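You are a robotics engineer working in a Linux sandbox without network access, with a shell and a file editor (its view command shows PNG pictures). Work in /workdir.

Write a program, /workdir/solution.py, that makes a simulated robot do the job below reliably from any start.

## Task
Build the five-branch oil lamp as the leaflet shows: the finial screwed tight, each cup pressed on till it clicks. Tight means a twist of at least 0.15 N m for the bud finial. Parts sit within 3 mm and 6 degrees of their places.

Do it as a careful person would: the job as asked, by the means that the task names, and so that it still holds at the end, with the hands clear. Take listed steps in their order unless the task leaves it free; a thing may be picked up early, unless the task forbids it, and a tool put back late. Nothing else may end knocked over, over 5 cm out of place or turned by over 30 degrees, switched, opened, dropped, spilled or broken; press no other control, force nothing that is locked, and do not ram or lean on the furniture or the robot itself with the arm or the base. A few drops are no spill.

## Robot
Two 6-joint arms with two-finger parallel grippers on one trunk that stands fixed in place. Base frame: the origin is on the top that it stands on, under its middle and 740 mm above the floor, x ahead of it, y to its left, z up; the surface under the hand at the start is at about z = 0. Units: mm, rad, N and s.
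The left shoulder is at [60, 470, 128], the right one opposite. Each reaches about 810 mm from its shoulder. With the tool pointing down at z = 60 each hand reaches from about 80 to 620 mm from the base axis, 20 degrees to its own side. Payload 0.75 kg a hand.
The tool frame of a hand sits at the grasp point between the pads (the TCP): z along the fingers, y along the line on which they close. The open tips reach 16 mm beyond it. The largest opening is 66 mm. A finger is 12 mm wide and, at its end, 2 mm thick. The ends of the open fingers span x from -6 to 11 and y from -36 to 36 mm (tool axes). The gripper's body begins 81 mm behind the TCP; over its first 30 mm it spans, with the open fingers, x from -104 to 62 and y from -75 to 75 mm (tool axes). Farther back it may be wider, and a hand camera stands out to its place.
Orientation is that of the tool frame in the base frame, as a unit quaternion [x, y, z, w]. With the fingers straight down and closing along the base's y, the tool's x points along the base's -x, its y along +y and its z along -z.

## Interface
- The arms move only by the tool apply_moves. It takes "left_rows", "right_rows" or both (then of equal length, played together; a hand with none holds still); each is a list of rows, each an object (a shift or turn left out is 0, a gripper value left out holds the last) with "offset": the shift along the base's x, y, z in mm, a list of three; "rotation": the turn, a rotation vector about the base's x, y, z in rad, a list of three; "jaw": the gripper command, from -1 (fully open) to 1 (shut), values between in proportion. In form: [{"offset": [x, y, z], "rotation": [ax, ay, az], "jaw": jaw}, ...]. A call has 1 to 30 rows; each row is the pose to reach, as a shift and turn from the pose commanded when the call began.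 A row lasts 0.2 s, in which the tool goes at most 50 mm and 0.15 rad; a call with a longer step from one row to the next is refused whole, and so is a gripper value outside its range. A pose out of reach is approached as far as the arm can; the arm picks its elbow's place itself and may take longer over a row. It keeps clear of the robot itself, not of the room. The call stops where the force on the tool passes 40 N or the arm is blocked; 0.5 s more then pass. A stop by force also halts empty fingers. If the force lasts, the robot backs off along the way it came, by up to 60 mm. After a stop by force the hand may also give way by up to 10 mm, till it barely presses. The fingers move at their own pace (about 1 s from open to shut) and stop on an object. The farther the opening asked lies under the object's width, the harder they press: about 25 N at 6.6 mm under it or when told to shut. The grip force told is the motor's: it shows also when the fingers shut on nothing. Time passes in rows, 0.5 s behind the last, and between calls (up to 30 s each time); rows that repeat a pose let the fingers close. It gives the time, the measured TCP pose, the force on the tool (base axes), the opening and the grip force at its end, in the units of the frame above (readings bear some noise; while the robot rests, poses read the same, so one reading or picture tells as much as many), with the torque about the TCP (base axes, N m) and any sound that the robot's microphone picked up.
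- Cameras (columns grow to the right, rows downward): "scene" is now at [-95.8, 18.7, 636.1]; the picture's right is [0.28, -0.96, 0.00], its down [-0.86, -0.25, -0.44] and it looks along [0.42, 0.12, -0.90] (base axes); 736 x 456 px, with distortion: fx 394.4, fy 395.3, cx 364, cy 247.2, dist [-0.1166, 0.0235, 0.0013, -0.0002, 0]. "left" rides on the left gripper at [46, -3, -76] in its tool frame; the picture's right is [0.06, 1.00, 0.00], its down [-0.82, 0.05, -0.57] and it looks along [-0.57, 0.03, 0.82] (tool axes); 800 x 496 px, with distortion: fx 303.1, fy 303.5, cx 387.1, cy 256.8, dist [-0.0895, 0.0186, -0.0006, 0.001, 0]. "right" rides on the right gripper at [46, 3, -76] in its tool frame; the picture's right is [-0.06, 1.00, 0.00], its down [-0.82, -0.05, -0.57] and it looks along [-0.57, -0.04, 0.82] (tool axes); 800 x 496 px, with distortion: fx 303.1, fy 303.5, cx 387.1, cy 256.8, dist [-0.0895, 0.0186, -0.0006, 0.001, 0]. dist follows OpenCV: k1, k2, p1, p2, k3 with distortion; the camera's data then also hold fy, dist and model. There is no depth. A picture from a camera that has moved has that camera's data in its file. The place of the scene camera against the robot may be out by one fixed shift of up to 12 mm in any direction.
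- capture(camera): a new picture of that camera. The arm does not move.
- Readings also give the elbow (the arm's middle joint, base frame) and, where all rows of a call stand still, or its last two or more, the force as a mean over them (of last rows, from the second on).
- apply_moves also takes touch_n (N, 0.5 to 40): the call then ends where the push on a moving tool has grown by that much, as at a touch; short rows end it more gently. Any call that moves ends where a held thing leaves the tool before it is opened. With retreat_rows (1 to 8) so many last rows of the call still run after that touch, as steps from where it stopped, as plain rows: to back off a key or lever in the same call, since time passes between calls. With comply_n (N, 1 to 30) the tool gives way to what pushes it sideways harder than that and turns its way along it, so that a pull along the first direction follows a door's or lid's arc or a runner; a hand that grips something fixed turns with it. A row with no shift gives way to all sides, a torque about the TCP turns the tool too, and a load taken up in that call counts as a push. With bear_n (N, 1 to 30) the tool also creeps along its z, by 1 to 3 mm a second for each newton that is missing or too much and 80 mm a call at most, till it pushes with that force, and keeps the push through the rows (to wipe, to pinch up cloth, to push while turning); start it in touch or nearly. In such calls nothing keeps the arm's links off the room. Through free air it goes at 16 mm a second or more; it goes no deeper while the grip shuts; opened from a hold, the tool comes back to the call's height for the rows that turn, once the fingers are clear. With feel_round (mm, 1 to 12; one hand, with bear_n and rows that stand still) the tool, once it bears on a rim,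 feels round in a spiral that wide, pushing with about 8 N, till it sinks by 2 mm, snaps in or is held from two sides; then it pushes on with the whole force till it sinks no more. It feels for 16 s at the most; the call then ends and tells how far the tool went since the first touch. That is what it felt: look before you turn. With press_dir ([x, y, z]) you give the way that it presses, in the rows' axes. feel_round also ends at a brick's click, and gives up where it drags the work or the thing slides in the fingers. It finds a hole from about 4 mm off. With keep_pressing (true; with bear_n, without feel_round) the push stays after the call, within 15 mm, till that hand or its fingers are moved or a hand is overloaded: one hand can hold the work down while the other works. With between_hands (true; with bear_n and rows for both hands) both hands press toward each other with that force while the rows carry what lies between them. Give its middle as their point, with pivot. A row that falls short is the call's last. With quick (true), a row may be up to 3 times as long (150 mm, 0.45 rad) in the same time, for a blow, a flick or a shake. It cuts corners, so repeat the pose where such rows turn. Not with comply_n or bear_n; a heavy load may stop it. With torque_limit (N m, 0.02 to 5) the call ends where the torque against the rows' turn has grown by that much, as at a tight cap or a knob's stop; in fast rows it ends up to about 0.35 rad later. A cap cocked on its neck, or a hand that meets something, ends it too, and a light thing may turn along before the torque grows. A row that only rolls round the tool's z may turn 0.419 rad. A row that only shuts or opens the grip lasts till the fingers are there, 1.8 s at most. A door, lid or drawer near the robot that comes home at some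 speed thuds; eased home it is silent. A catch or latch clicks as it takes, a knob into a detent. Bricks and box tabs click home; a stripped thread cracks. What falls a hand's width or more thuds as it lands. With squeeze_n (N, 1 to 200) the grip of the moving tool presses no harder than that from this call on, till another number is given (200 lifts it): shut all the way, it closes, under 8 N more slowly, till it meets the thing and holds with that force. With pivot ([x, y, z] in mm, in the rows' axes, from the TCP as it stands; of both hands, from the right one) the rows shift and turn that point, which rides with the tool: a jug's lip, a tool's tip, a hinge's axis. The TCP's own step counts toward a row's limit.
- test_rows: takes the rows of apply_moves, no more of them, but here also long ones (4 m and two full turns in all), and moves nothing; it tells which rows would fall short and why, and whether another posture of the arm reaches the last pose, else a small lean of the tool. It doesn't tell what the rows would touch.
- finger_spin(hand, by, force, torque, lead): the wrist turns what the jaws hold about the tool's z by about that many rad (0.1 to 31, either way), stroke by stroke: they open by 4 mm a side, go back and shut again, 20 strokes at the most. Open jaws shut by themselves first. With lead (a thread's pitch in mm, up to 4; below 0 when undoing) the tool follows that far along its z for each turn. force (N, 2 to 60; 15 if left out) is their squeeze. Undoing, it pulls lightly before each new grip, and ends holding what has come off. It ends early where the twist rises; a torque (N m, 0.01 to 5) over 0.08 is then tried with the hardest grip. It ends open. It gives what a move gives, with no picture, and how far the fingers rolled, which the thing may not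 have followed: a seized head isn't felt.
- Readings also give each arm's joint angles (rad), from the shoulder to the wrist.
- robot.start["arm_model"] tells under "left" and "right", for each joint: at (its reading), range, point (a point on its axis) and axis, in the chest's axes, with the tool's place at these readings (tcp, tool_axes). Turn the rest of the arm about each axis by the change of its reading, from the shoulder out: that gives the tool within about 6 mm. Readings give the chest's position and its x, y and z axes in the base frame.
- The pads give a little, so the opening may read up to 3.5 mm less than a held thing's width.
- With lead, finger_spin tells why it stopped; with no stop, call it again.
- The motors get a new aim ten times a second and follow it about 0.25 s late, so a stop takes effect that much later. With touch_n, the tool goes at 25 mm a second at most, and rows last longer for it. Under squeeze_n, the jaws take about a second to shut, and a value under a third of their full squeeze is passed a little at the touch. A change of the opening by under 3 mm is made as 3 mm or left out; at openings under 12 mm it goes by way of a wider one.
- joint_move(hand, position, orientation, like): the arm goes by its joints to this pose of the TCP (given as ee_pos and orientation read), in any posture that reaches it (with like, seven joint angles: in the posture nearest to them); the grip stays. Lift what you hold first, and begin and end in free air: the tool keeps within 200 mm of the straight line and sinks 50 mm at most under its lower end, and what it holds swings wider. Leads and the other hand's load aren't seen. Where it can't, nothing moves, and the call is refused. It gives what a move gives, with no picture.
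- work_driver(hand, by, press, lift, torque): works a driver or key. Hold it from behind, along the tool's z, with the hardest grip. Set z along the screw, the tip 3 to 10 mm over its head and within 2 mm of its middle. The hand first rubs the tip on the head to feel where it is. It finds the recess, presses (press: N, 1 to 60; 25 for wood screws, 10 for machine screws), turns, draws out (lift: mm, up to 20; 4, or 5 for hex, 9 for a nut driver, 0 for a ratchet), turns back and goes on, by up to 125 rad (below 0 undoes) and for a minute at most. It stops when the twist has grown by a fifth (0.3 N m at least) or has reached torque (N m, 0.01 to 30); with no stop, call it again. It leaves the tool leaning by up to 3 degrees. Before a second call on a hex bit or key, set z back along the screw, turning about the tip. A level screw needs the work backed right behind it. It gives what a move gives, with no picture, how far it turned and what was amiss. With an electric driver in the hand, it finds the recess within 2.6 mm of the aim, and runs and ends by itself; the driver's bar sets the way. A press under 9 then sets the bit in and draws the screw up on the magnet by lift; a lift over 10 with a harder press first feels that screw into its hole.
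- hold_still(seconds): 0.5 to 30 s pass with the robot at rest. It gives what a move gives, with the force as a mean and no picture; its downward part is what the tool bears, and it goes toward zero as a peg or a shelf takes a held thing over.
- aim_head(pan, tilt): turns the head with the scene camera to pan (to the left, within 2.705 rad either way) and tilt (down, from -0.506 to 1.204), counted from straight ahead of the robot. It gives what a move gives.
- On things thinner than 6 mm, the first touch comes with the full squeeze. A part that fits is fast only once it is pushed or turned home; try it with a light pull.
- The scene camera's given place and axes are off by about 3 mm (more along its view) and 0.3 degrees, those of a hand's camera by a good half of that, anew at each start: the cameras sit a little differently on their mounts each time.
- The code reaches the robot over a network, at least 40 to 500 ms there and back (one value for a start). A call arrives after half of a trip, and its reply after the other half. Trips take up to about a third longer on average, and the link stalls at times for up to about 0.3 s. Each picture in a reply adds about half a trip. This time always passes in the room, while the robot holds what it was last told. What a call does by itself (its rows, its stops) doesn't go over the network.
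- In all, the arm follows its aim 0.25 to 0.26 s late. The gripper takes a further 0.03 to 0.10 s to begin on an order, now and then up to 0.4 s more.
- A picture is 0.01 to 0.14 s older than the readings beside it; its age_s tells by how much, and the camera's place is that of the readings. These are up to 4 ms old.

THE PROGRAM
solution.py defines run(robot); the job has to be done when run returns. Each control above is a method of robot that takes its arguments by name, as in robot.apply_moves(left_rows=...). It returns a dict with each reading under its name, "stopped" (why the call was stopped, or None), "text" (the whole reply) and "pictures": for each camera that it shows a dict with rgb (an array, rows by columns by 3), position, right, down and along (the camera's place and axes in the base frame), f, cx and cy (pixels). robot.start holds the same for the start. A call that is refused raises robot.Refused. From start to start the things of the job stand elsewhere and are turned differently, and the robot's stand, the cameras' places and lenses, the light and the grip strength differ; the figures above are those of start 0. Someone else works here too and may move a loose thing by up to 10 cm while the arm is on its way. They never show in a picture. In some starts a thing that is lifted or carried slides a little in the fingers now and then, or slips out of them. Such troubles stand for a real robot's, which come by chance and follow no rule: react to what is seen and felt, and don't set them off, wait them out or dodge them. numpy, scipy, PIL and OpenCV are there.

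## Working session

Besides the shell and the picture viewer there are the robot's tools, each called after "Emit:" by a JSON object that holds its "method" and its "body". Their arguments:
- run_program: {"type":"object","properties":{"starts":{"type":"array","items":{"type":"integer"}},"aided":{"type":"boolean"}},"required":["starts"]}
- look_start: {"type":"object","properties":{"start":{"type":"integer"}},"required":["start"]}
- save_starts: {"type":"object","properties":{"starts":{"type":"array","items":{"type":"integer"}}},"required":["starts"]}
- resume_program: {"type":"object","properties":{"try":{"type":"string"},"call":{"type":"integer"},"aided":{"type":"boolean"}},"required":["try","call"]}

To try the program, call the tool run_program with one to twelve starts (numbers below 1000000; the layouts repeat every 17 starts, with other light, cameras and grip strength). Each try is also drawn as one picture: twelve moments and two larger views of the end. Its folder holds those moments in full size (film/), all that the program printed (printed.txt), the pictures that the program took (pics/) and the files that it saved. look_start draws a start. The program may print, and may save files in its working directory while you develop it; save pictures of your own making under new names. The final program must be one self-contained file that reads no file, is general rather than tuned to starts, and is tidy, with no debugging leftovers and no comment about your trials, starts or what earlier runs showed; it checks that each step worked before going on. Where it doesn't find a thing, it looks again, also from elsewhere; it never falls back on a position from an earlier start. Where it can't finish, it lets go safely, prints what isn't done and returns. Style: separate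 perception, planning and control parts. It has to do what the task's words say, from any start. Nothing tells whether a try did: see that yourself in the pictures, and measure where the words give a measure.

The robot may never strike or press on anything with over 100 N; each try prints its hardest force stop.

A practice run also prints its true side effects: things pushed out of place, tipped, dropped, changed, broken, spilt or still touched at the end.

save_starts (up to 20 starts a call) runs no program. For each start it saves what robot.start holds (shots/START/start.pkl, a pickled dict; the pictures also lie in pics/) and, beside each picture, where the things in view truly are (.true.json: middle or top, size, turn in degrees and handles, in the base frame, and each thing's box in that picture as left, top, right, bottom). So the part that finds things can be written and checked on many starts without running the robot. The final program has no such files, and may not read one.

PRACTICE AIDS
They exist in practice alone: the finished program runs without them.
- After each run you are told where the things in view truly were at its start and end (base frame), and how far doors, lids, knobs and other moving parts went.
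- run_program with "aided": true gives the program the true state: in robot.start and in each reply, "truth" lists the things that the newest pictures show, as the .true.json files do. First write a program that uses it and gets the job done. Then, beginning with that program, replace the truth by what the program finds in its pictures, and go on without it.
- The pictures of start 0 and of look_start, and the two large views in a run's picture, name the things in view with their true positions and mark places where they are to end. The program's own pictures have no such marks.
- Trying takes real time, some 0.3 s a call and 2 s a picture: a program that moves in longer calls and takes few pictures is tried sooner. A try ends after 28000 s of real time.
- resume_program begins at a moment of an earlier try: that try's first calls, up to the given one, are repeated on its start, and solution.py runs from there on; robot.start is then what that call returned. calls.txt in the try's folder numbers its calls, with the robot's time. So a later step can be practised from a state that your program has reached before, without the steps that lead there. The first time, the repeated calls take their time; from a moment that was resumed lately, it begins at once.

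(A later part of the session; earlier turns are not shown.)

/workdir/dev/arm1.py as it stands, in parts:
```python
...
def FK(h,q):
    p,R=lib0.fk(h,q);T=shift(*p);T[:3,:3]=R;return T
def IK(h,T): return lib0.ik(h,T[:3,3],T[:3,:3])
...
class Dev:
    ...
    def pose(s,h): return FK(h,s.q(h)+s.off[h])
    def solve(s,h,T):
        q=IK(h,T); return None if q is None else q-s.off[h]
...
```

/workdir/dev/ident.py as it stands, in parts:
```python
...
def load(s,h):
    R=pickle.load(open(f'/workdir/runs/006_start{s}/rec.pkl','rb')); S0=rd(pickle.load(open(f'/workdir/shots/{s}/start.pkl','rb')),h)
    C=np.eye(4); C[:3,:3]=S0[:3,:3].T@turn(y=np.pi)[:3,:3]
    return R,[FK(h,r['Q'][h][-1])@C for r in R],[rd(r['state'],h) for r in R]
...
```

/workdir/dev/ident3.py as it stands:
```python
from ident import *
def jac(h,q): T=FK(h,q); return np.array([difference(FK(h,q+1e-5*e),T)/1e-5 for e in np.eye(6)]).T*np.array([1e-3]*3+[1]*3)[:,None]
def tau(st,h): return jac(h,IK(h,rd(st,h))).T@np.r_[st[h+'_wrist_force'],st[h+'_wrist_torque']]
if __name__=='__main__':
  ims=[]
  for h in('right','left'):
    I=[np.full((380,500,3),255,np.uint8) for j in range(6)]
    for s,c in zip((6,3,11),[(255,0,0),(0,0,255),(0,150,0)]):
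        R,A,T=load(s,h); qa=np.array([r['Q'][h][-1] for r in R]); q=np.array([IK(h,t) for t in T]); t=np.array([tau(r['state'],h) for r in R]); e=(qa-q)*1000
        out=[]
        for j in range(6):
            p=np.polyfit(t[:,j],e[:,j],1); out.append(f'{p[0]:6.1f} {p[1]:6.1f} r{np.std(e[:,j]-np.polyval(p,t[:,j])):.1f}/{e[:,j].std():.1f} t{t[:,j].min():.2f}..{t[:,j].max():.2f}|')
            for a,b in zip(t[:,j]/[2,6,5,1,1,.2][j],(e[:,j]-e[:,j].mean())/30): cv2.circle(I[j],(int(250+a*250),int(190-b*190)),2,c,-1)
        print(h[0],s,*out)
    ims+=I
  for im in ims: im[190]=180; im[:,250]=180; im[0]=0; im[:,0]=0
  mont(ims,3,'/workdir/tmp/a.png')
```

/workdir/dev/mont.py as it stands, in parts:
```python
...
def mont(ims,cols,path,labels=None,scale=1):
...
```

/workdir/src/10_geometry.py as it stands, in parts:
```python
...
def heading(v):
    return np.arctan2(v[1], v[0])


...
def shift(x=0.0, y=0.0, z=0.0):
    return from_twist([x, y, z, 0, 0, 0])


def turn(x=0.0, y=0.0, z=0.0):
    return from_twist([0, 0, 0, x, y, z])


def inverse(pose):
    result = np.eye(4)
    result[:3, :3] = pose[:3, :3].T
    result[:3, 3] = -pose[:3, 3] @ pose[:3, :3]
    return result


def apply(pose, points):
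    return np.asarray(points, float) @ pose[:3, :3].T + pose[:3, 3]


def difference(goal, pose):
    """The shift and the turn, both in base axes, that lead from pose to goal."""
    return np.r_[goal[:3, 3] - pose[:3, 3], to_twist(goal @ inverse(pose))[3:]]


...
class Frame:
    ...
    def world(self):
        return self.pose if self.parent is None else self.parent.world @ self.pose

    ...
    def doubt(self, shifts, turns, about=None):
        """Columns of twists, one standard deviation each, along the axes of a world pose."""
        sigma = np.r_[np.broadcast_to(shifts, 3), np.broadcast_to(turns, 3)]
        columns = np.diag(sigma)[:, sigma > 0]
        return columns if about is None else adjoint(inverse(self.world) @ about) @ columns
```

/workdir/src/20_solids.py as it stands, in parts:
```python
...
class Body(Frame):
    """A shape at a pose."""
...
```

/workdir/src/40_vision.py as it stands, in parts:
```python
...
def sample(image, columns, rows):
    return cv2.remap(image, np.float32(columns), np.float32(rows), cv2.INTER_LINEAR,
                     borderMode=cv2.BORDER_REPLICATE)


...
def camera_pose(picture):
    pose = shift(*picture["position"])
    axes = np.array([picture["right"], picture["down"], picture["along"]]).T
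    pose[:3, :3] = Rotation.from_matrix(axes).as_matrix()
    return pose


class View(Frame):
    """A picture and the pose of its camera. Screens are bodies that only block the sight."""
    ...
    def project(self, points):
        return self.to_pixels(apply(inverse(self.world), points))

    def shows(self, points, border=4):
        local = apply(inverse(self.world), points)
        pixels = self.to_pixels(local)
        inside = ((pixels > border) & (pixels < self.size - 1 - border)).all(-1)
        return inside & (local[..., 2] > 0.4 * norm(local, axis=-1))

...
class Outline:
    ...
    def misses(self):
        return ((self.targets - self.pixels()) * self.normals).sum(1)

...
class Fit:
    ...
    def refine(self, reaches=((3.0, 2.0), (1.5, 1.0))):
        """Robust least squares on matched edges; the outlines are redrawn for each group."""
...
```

View /workdir/runs/021_start0/film.png

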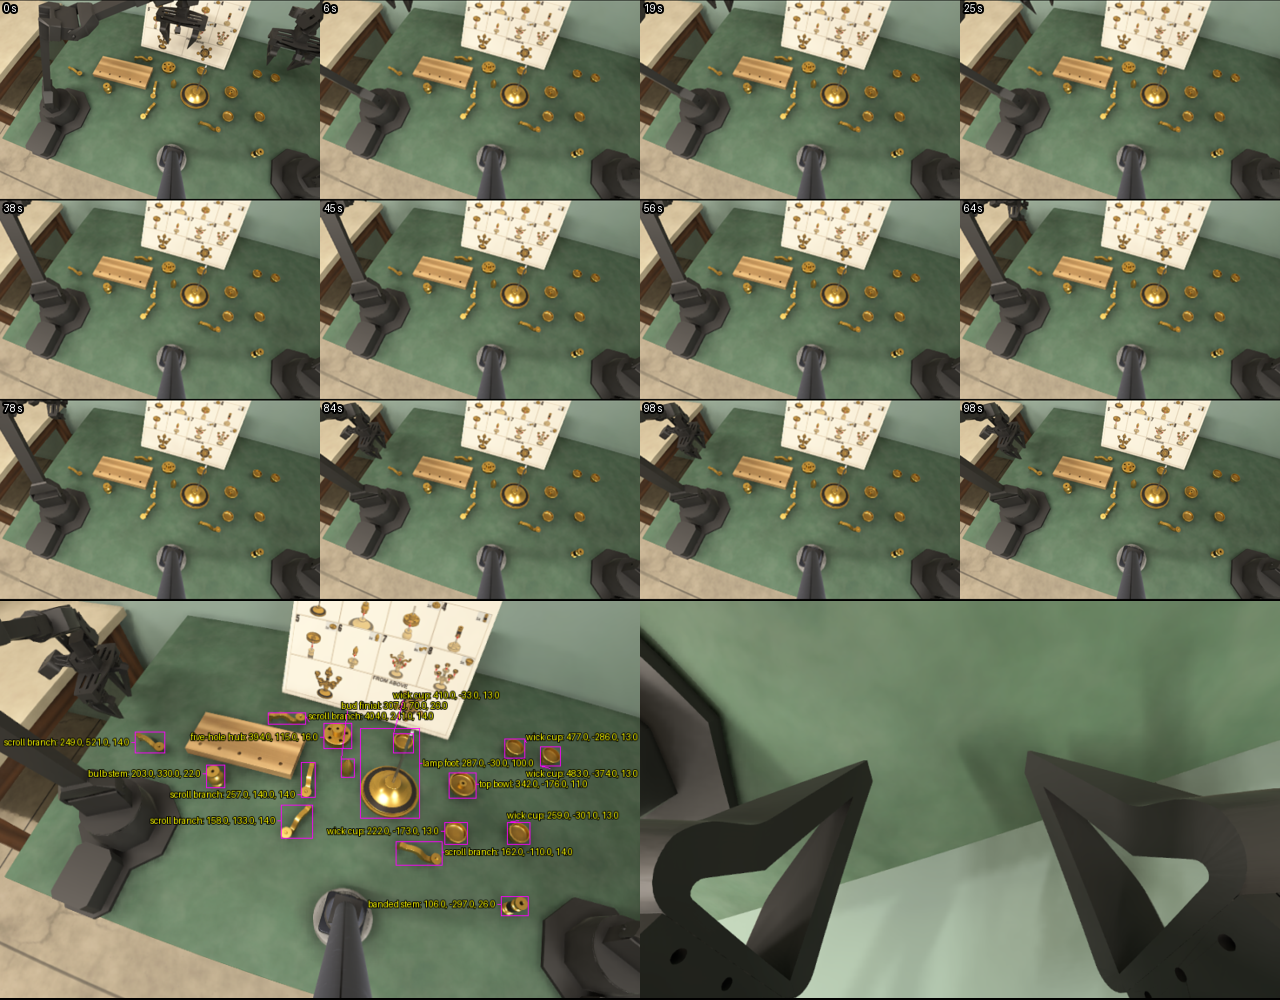

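```bash
cd /workdir; python dev/ident3.py; cat > dev/top.py <<'E'
from arm1 import *
def top(v,k=4,z=0):
    X,Y=np.meshgrid(np.arange(900,-200,-k),np.arange(950,-950,-k),indexing='ij'); P=np.dstack([X,Y,0*X+z]); u=v.project(P)
    im=sample(v.rgb,u[...,0],u[...,1]); im[~v.shows(P,0)]=0
    for x in range(-200,900,200): im[(900-x)//k-1,::4]=255
    for y in range(-800,900,200): im[::4,(950-y)//k]=255
    return im
if __name__=='__main__':
    ims=[]
    for s in range(16):
        st=pickle.load(open(f'/workdir/shots/{s}/start.pkl','rb')); p=st['pictures']['scene']; ims.append(top(View(p,camera_pose(p))))
        print(s,st['head pan, tilt'],st['left_ee_pos'],st['right_ee_pos'],st['left_joint angles'],st['right_joint angles'])
    mont(ims,4,'/workdir/tmp/a.png',list(range(16)))
E
python dev/top.py
```

```text
r 6   -3.7    3.7 r2.6/2.8 t-0.60..0.50|   -3.3   -7.4 r12.4/12.8 t-1.51..2.58|   -2.0   -1.8 r7.0/8.2 t-4.04..3.85|   -2.8   -7.3 r2.6/2.7 t-0.28..0.28|   -0.9   -0.2 r5.2/5.4 t-2.64..2.63|  -31.8    0.7 r2.9/3.1 t-0.07..0.10|
r 3   -5.6    8.1 r2.2/2.9 t-0.83..0.93|   -3.2   -8.6 r12.6/13.0 t-1.77..2.93|   -1.5    7.5 r5.0/6.0 t-3.88..4.12|   -2.5  -16.8 r2.9/2.9 t-0.39..0.36|   -1.0  -11.2 r4.5/4.8 t-3.16..2.62|  -48.8    4.4 r3.3/3.6 t-0.05..0.07|
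r 11   -5.1    7.5 r2.7/3.0 t-0.76..0.67|   -2.8   -3.1 r11.9/12.3 t-1.98..2.52|   -2.0   -2.5 r5.7/7.4 t-4.35..4.66|   -1.1  -15.3 r3.0/3.0 t-0.37..0.29|   -0.8   -6.1 r4.2/4.3 t-3.28..2.75| -104.5    6.7 r3.3/4.5 t-0.06..0.08|
l 6   -1.1   12.7 r3.3/3.3 t-0.84..0.90|   -6.8    4.0 r8.0/11.4 t-1.77..2.95|   -3.0    5.1 r3.7/6.7 t-2.92..2.83|  -21.3 -104.9 r14.7/14.7 t-0.12..0.14|    0.9  -20.8 r4.9/5.0 t-1.50..1.56|  -39.7  107.8 r15.9/16.0 t-0.10..0.12|
l 3   -2.2   10.7 r2.6/2.7 t-0.79..1.07|   -7.6    1.5 r7.3/12.0 t-1.87..3.07|   -2.7   -3.4 r3.3/5.8 t-2.63..2.65|  -45.5  -87.0 r15.3/15.5 t-0.11..0.11|    0.7   -7.9 r5.1/5.1 t-1.44..1.32|  -54.3   90.3 r16.3/16.5 t-0.10..0.12|
l 11   -1.7   13.6 r3.2/3.3 t-0.91..0.76|   -4.8    5.2 r9.4/11.3 t-2.51..3.16|   -2.6    3.5 r4.7/7.8 t-3.56..3.96|  -90.5 -109.7 r17.4/18.1 t-0.24..0.11|   -0.7  -21.2 r5.1/5.2 t-1.65..1.84|   36.1  113.7 r18.4/18.5 t-0.13..0.11|
0 [0.284, 1.121] [345.7, 79.2, 217.1] [333.5, -251.9, 243.8] [0.941, 0.48, 0.0, 0.923, 0.0, 1.752, 0.939] [0.672, -0.026, 0.0, 1.55, 0.0, 1.625, 0.668]
1 [0.25, 1.063] [325.6, 263.4, 297.7] [347.8, -68.2, 217.6] [0.661, -0.045, 0.0, 1.391, 0.0, 1.806, 0.661] [0.949, 0.531, 0.0, 0.834, 0.0, 1.791, 0.948]
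2 [0.054, 0.979] [344.2, 81.7, 217.2] [351.0, -227.8, 219.4] [0.937, 0.466, 0.0, 0.946, 0.002, 1.745, 0.935] [0.695, 0.072, 0.0, 1.511, 0.0, 1.569, 0.691]
3 [0.012, 1.023] [315.1, 162.2, 248.8] [326.4, -137.5, 219.2] [0.88, 0.15, 0.0, 1.311, 0.0, 1.693, 0.878] [0.895, 0.237, 0.0, 1.29, 0.002, 1.627, 0.894]
4 [0.106, 1.107] [288.6, 37.6, 266.4] [336.6, -320.9, 300.1] [1.086, 0.599, 0.0, 0.546, 0.0, 2.009, 1.084] [0.492, -0.12, 0.0, 1.466, 0.002, 1.805, 0.49]
5 [-0.014, 1.086] [287.1, 45.5, 268.3] [418.8, -356.3, 240.2] [1.08, 0.55, 0.0, 0.628, 0.0, 1.979, 1.08] [0.305, 0.066, 0.0, 1.45, 0.002, 1.637, 0.302]
6 [0.213, 1.014] [344.6, 81.9, 217.7] [377.2, -344.1, 219.8] [0.937, 0.463, 0.0, 0.948, 0.0, 1.742, 0.935] [0.377, -0.052, 0.0, 1.66, 0.002, 1.546, 0.374]
7 [-0.054, 1.121] [395.7, 470.2, 204.1] [332.0, -362.7, 304.1] [0.002, -0.068, 0.0, 1.73, -0.002, 1.491, -0.003] [0.375, -0.188, 0.0, 1.524, 0.002, 1.817, 0.374]
8 [0.093, 1.026] [372.6, 191.1, 219.2] [330.3, -127.9, 255.7] [0.728, 0.211, 0.0, 1.325, 0.0, 1.616, 0.728] [0.901, 0.295, 0.0, 1.08, 0.002, 1.778, 0.901]
9 [-0.25, 1.075] [396.3, 470.7, 242.8] [281.0, -348.6, 247.2] [-0.002, -0.072, 0.0, 1.606, 0.002, 1.616, -0.003] [0.503, -0.347, 0.0, 1.862, 0.0, 1.634, 0.501]
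10 [0.375, 1.079] [371.1, 314.7, 243.5] [287.5, -40.2, 260.1] [0.464, -0.031, 0.0, 1.557, 0.0, 1.628, 0.463] [1.084, 0.557, 0.0, 0.644, 0.0, 1.955, 1.084]
11 [0.052, 0.953] [342.8, 89.7, 237.8] [321.4, -149.8, 269.2] [0.93, 0.45, 0.0, 0.899, 0.0, 1.806, 0.929] [0.887, 0.215, 0.0, 1.152, 0.0, 1.789, 0.883]
12 [0.202, 0.913] [356.6, 219.2, 219.0] [335.6, -114.3, 218.3] [0.702, 0.106, 0.0, 1.47, 0.0, 1.58, 0.702] [0.913, 0.33, 0.0, 1.155, -0.002, 1.669, 0.916]
13 [0.042, 1.098] [304.0, 183.0, 299.3] [347.7, -66.9, 216.3] [0.866, 0.099, 0.0, 1.208, 0.0, 1.845, 0.866] [0.951, 0.536, 0.0, 0.834, 0.0, 1.787, 0.948]
14 [-0.12, 0.944] [332.3, 122.5, 218.3] [301.1, -187.3, 302.3] [0.906, 0.298, 0.0, 1.203, 0.002, 1.655, 0.904] [0.864, 0.08, 0.0, 1.222, 0.0, 1.847, 0.86]
15 [0.007, 1.009] [323.8, 143.9, 219.7] [376.5, -183.0, 218.3] [0.89, 0.215, 0.0, 1.321, 0.0, 1.618, 0.89] [0.737, 0.244, 0.0, 1.281, 0.0, 1.63, 0.735]
```

View /workdir/tmp/a.png

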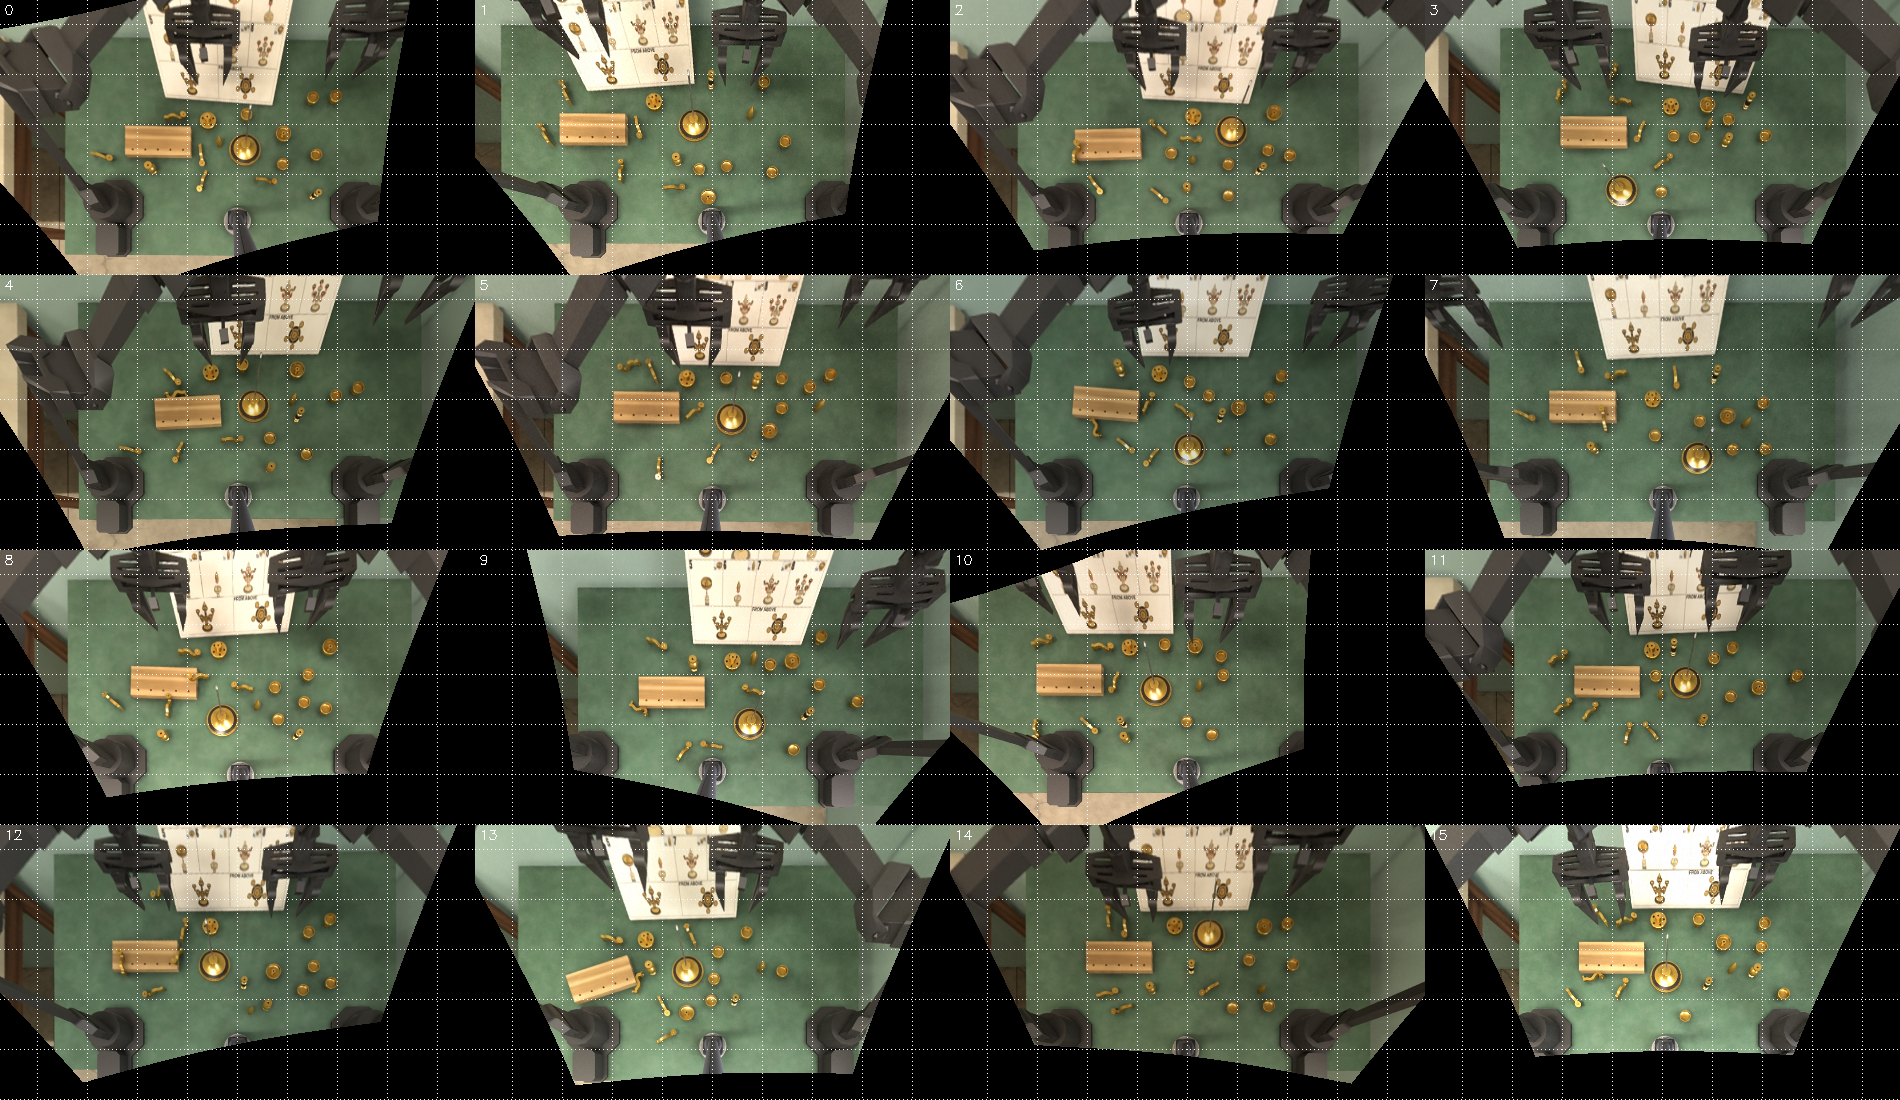

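```bash
cd /workdir; cat dev/ident.py | head -20; cat > dev/ident6.py <<'E'
from ident import *
def jac(h,q):
    W=shift(z=-199.7); T=FK(h,q)@W; return np.array([difference(FK(h,q+1e-5*e)@W,T)/1e-5 for e in np.eye(6)]).T*np.array([1e-3]*3+[1]*3)[:,None]
for use in (0,1):
  for h in('right','left'):
    for s in (6,3,11):
        R,A,T=load(s,h); qa=np.array([r['Q'][h][-1] for r in R]); q=np.array([IK(h,t) for t in T]); e=(qa-q)*1000
        t=np.array([jac(h,x).T@np.r_[r['state'].get(h+'_mean force',r['state'][h+'_wrist_force']),use*np.array(r['state'][h+'_wrist_torque'])] for r,x in zip(R,q)])
        out=[]
        for j in range(3):
            p=np.polyfit(t[:,j],e[:,j],1); out.append(f'{p[0]:6.1f} {p[1]:6.1f} r{np.std(e[:,j]-np.polyval(p,t[:,j])):.1f}/{e[:,j].std():.1f} t{t[:,j].min():.2f}..{t[:,j].max():.2f}|')
        print(use,h[0],s,*out)
        if s==3 and use==0 and h=='right':
            for r,a,b,x in list(zip(R,e,t,q))[:45]: print(r['kind'],a[:3],b[:3],x[:3]*1000)
E
python dev/ident6.py
```

```text
from arm1 import *
def rd(st,h): T=shift(*st[h+'_ee_pos']);T[:3,:3]=Rotation.from_quat(st[h+'_orientation']).as_matrix();return T
def load(s,h):
    R=pickle.load(open(f'/workdir/runs/006_start{s}/rec.pkl','rb')); S0=rd(pickle.load(open(f'/workdir/shots/{s}/start.pkl','rb')),h)
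    C=np.eye(4); C[:3,:3]=S0[:3,:3].T@turn(y=np.pi)[:3,:3]
    return R,[FK(h,r['Q'][h][-1])@C for r in R],[rd(r['state'],h) for r in R]
def plot(series,w=1500,hh=170,rng=None):
    im=np.full((hh,w,3),255,np.uint8); m=rng or max(abs(y).max() for x,y in series)
    cv2.line(im,(0,hh//2),(w,hh//2),(200,200,200))
    for (x,y),c in zip(series,[(255,0,0),(0,0,255),(0,150,0),(0,0,0)]):
        P=np.int32(np.c_[x/x.max()*(w-10)+5,hh/2-y/m*(hh/2-4)]); cv2.polylines(im,[P],False,c,1,cv2.LINE_AA)
        for p in P: cv2.circle(im,tuple(p),2,c,-1)
    cv2.putText(im,f'{m:.1f}',(60,14),0,.5,(0,0,0)); im[-1]=0
    return im
if __name__=='__main__':
    ims=[]
    for j in range(6):
        ser=[]
        for s in (6,3,11):
            h='right'; R,A,T=load(s,h); off=np.mean([difference(a,t)[:3] for a,t in zip(A,T)],0)
0 r 6   -5.7    3.8 r2.5/2.8 t-0.54..0.56|   -9.1   -5.7 r5.0/12.8 t-1.73..2.71|   -4.9   -1.2 r7.0/8.2 t-1.41..1.91|
0 r 3   -7.4    8.2 r1.9/2.9 t-0.84..0.88|   -8.4   -6.9 r3.7/13.0 t-2.07..2.93|   -3.8    8.1 r4.7/6.0 t-1.65..1.86|
('start', 0) [6.78 7.26 0.16] [ 0.23 -1.2   0.73] [ 872.27  244.32 1226.17]
('hold', 0.5) [6.81 6.72 0.93] [ 0.13 -1.11  0.74] [ 872.24  244.85 1225.41]
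('hold', 1) [7.17 6.23 1.63] [ 0.12 -1.1   0.62] [ 871.89  245.34 1224.7 ]
('hold', 2) [7.38 5.45 2.75] [ 0.13 -1.    0.52] [ 871.68  246.12 1223.58]
('hold', 4) [7.43 4.34 4.68] [ 0.1  -0.91  0.34] [ 871.62  247.23 1221.65]
('hold', 8) [8.03 2.38 5.81] [ 0.1  -0.85  0.11] [ 871.03  249.19 1220.52]
('hold', 16) [8.12 0.1  5.49] [ 0.04 -0.62  0.02] [ 870.94  251.48 1220.84]
('move', np.int64(4)) [ 8.48 -6.56  4.6 ] [-0.25 -0.85  0.71] [ 870.14  250.66 1192.44]
('hold', 0.5) [ 8.36 -7.5   6.62] [-0.07 -0.64  0.64] [ 870.26  251.6  1190.42]
('hold', 3) [ 8.35 -7.29  7.32] [-0.13 -0.51  0.49] [ 870.27  251.39 1189.72]
('move', np.int64(4)) [ 7.03 -9.2  10.92] [ 0.21  0.56 -0.98] [ 870.4   252.03 1212.14]
('move', np.int64(2)) [ 12.21 -25.59  10.8 ] [-0.52  1.91  1.19] [ 870.82  251.61 1212.69]
('move', np.int64(4)) [ 11.08 -30.54   9.56] [-0.09  2.82 -0.13] [ 896.69  227.34 1216.44]
('hold', 0.5) [ 10.69 -29.71   9.04] [-0.25  2.93 -0.  ] [ 897.09  226.51 1216.95]
('move', np.int64(1)) [ 10.68 -21.48  15.46] [-0.05  1.79 -0.88] [ 918.    227.65 1218.36]
('move', np.int64(2)) [7.98 5.06 8.93] [ 0.46 -1.08  1.26] [ 870.29  242.85 1221.2 ]
('move', np.int64(2)) [11.01  2.97  6.26] [ 0.21 -1.85 -0.06] [ 870.4   242.63 1222.49]
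('hold', 0.5) [10.58  2.82  6.51] [-0.17 -1.1  -0.08] [ 870.83  242.78 1222.25]
('hold', 3) [10.48  1.45  8.48] [-0.1  -0.92  0.04] [ 870.93  244.16 1220.27]
('move', np.int64(2)) [10.25  4.97  8.4 ] [-0.1  -1.61  0.33] [ 871.48  247.89 1220.73]
('move', np.int64(4)) [ 4.79  2.56 10.24] [ 0.88 -0.83  1.3 ] [ 871.74  253.19 1217.87]
('move', np.int64(1)) [ 10.51 -31.41   4.83] [-0.07  2.1  -0.09] [ 881.84  209.13 1219.42]
('hold', 0.5) [ 10.62 -27.73   4.28] [-0.18  2.33 -0.18] [ 881.72  205.45 1219.97]
('move', np.int64(2)) [  1.88 -19.03   3.36] [0.23 0.81 0.4 ] [ 869.23  204.31 1220.26]
('move', np.int64(4)) [6.23 3.63 6.73] [ 0.27 -2.07  0.39] [ 858.25  214.22 1217.28]
('move', np.int64(2)) [10.69  5.6  -1.57] [-0.26 -0.9   1.48] [ 879.84  214.8  1208.21]
('hold', 0.5) [10.05  4.74  1.  ] [-0.32 -0.85  1.53] [ 880.48  215.67 1205.63]
('hold', 3) [9.13 3.68 3.06] [-0.21 -0.96  1.13] [ 881.41  216.73 1203.57]
('move', np.int64(4)) [6.24 5.11 7.35] [ 0.39 -1.7   0.86] [ 882.34  262.62 1200.4 ]
('move', np.int64(2)) [13.04  1.44  8.43] [-0.75 -1.31  1.47] [ 890.65  265.95 1200.54]
('move', np.int64(4)) [ 5.49  3.85 -4.88] [ 0.27 -0.84  1.63] [ 890.66  265.56 1169.63]
('hold', 0.5) [ 5.71  2.95 -2.88] [ 0.27 -0.71  1.46] [ 890.44  266.46 1167.64]
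('move', np.int64(1)) [4.08 0.69 8.38] [ 0.46 -1.2  -0.47] [ 888.24  266.38 1168.08]
('move', np.int64(1)) [5.47 0.73 9.13] [ 0.32 -0.64  0.64] [ 883.15  266.52 1169.17]
('move', np.int64(2)) [  3.97 -22.22   6.69] [ 0.47  2.64 -0.68] [ 879.5   265.75 1177.67]
('hold', 0.5) [  4.24 -21.02   4.6 ] [ 0.27  2.64 -0.54] [ 879.23  264.55 1179.76]
('hold', 3) [  5.51 -20.16   4.01] [ 0.21  2.27 -0.45] [ 877.96  263.68 1180.35]
('move', np.int64(4)) [ 11.03 -18.93   0.45] [-0.2   1.41  0.1 ] [ 877.47  262.9  1177.93]
('move', np.int64(1)) [  4.45 -30.94  10.22] [ 0.21  2.36 -1.08] [ 873.75  241.39 1176.08]
('move', np.int64(4)) [ 10.59 -23.97  17.37] [-0.57  2.28 -0.45] [ 885.5   238.43 1183.69]
('hold', 0.5) [ 10.21 -24.08  17.45] [-0.14  2.1  -0.48] [ 885.88  238.54 1183.61]
('move', np.int64(2)) [ 13.32 -16.98  11.98] [-0.27  1.52 -0.25] [ 920.83  236.71 1189.89]
('move', np.int64(2)) [ 4.18  6.3  14.79] [ 0.35 -1.34 -1.16] [ 918.71  238.57 1190.37]
('move', np.int64(1)) [ 5.98 -5.61 14.83] [ 0.44 -0.26 -0.59] [ 897.91  238.11 1195.85]
('hold', 0.5) [ 5.33 -6.44 15.33] [ 0.25 -0.39 -0.58] [ 898.56  238.94 1195.35]
0 r 11   -7.2    7.7 r2.6/3.0 t-0.54..0.52|   -9.1   -1.0 r4.1/12.3 t-1.70..2.79|   -4.0   -2.1 r5.9/7.4 t-1.92..2.01|
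0 l 6   -2.6   12.8 r3.3/3.3 t-0.57..0.59|   -9.5    6.1 r3.8/11.4 t-1.54..2.51|   -4.8    5.4 r4.1/6.7 t-1.79..1.83|
0 l 3   -3.4   10.7 r2.6/2.7 t-0.54..0.72|   -9.6    3.4 r3.1/12.0 t-1.66..2.53|   -4.2   -3.2 r3.7/5.8 t-1.57..1.74|
0 l 11   -3.8   13.6 r3.2/3.3 t-0.62..0.49|   -9.2    7.5 r4.8/11.3 t-1.65..2.39|   -4.3    3.8 r4.8/7.8 t-1.92..2.35|
1 r 6   -6.3    3.8 r2.4/2.8 t-0.53..0.51|   -9.5   -5.5 r4.7/12.8 t-1.62..2.55|   -4.8   -1.2 r7.0/8.2 t-1.31..1.73|
1 r 3   -7.3    8.2 r2.0/2.9 t-0.84..0.87|   -8.6   -6.9 r3.5/13.0 t-1.98..3.19|   -4.4    8.2 r4.4/6.0 t-1.46..2.02|
1 r 11   -6.9    7.7 r2.6/3.0 t-0.54..0.57|   -9.6   -0.5 r4.0/12.3 t-1.40..2.57|   -4.6   -1.9 r5.6/7.4 t-1.69..2.03|
1 l 6   -2.3   12.8 r3.3/3.3 t-0.56..0.59|  -10.0    6.5 r2.7/11.4 t-1.24..2.21|   -5.4    5.4 r3.8/6.7 t-1.48..1.65|
1 l 3   -3.4   10.7 r2.6/2.7 t-0.55..0.70|  -10.0    3.8 r2.6/12.0 t-1.43..2.41|   -4.6   -3.1 r3.5/5.8 t-1.36..1.53|
1 l 11   -3.6   13.6 r3.2/3.3 t-0.61..0.49|   -9.5    7.6 r4.2/11.3 t-1.37..2.20|   -4.7    3.9 r4.6/7.8 t-1.65..2.10|
```

```bash
cd /workdir; cat > dev/side.py <<'E'
from exp import *
L=pickle.load(open('/workdir/runs/018_start6/log.pkl','rb'))
off={'right':np.radians([1.18,.64,-.57,-3.36,.77,.14])}
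ims=[]
for l in L[-3:]:
    st=l['state']; R=shift(*st['right_ee_pos']);R[:3,:3]=Rotation.from_quat(st['right_orientation']).as_matrix()
    T=FK('right',IK('right',R)+off['right']); v=View(l['pic'],T@inverse(R)@camera_pose(l['pic']))
    v.screens=[Body(FINGERS[k],T@shift(0,k*st['right_opening']/2,0)) for k in(-1,1)]
    foot=Body(FOOT,shift(241,-44,0)@turn(z=np.radians(175)))
    B=[foot]+[Body(x,shift(z=z),foot) for x,z in((BULB,40),(HUB,84),(BANDED,115),(BOWL,167),(FINIAL,189))]
    Fit([v],B,[(v,v.doubt(2.5,.01))]).solve()
    f=Fit([v],B,[(v,v.doubt(2.5,.01))]+[(b,b.doubt([.15,.15,.7],[0,0,.1])) for b in B[1:]]).solve().refine(); print([b.pose[:3,3] for b in B[1:]])
    e=v.world[:3,3]-foot.world[:3,3]; A=shift(*foot.world[:3,3])@turn(z=heading(e)); k=8
    Y,Z=np.meshgrid(np.arange(-35,35,1/k),np.arange(225,75,-1/k)); u=v.project(apply(A,np.dstack([0*Y,Y,Z]))); im=cv2.remap(v.rgb,*np.float32(u).transpose(2,0,1),cv2.INTER_CUBIC)
    E=apply(inverse(A),v.world[:3,3]); print(E)
    for o in f.outlines:
        P=apply(inverse(A)@o.body.world,o.points); P=E+(P-E)*(E[0]/(E[0]-P[:,:1]))
        for p,g in zip(P,abs(o.misses())<1): cv2.circle(im,(int((p[1]+35)*k),int((225-p[2])*k)),2,(0,0,255) if g else (255,0,0),-1)
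    for z in range(80,225,5): cv2.putText(im,str(z),(0,(225-z)*k+4),0,.4,(255,255,255))
    ims.append(im)
mont(ims,3,'/workdir/tmp/a.png')
E
python dev/side.py
```

```text
[array([-0.01,  0.01, 39.85]), array([ 0.05,  0.01, 83.62]), array([  0.07,  -0.01, 114.68]), array([ -0.02,  -0.03, 167.09]), array([ -0.06,   0.05, 188.84])]
[147.16   0.   193.62]
[array([-0.04,  0.01, 39.87]), array([-0.01, -0.05, 83.8 ]), array([  0.03,  -0.05, 114.81]), array([ -0.05,   0.07, 167.41]), array([  0.01,   0.01, 188.91])]
[144.83   0.   156.47]
[array([-0.01, -0.  , 39.79]), array([-0.03, -0.07, 83.77]), array([  0.05,  -0.02, 114.77]), array([ -0.07,   0.01, 167.37]), array([  0.05,   0.01, 188.89])]
[144.09  -0.   157.82]
```

View /workdir/tmp/a.png

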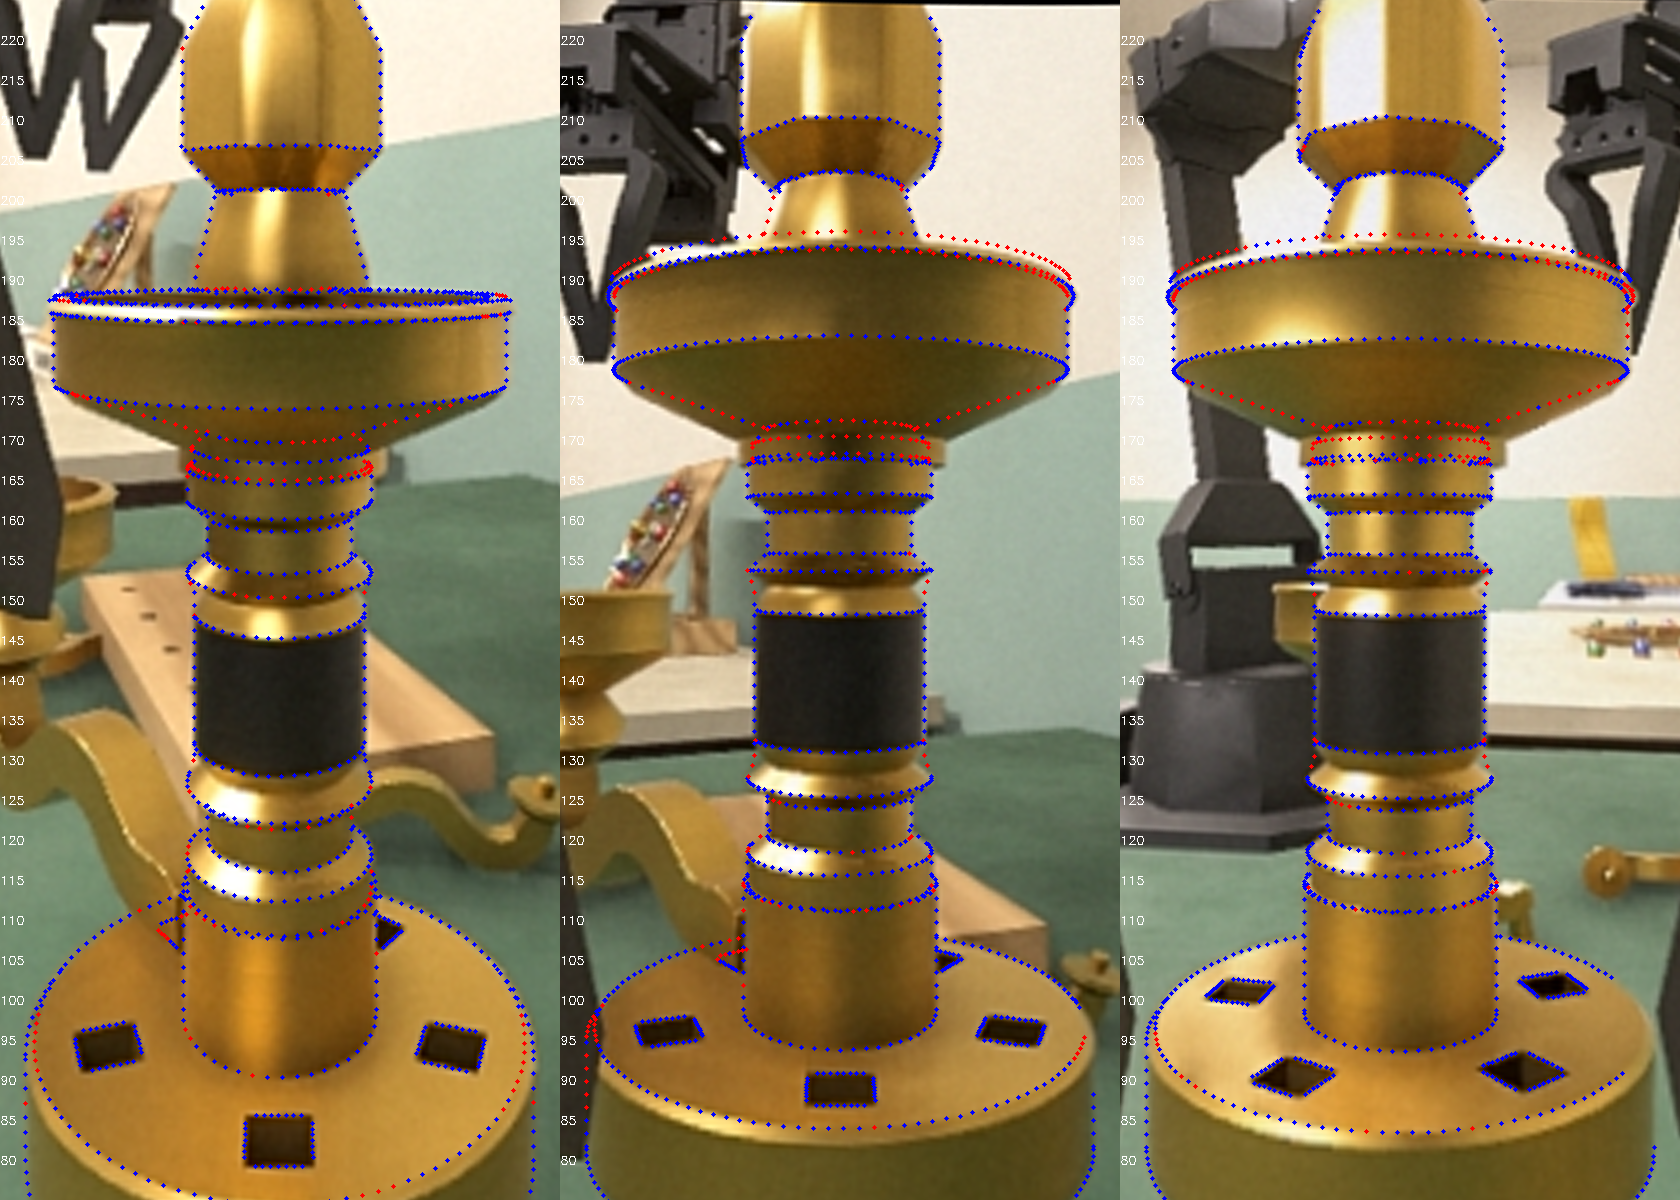

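```bash
cd /workdir; cat > dev/col.py <<'E'
from arm1 import *
ims=[]
def feat(rgb):
    f=np.log(cv2.GaussianBlur(np.float32(rgb),(0,0),.7)+8); return f[...,0]-f[...,2],f[...,0]-f[...,1],f[...,1]-f[...,2]
def cm(x,a,b): return cv2.applyColorMap(np.uint8(np.clip((x-a)/(b-a),0,1)*255),cv2.COLORMAP_TURBO)[...,::-1]
for s in (2,8,12,15):
    st=pickle.load(open(f'/workdir/shots/{s}/start.pkl','rb')); p=st['pictures']['scene']; v=View(p,camera_pose(p)); u=np.int32(v.project(np.array([350,230,0])))
    c=np.s_[max(u[1]-65,0):u[1]+65,u[0]-130:u[0]+130]; a,b,g=feat(v.rgb)
    ims+=[v.rgb[c],cm(b,-.4,.6)[c],cm(g,0,1)[c]]
print({k:v for k,v in st['pictures']['left'].items() if k!='rgb'})
mont(ims,3,'/workdir/tmp/a.png',scale=2.3)
E
python dev/col.py
```

```text
{'position': array([278.7, 140.5, 296. ]), 'right': array([-0.06,  1.  ,  0.01]), 'down': array([0.82, 0.04, 0.57]), 'along': array([ 0.57,  0.04, -0.82]), 'f': 303.1, 'cx': 387.1, 'cy': 256.8, 'fy': 303.5, 'dist': array([-0.09,  0.02, -0.  ,  0.  ,  0.  ]), 'model': 'radial', 'age_s': 0.037}
```

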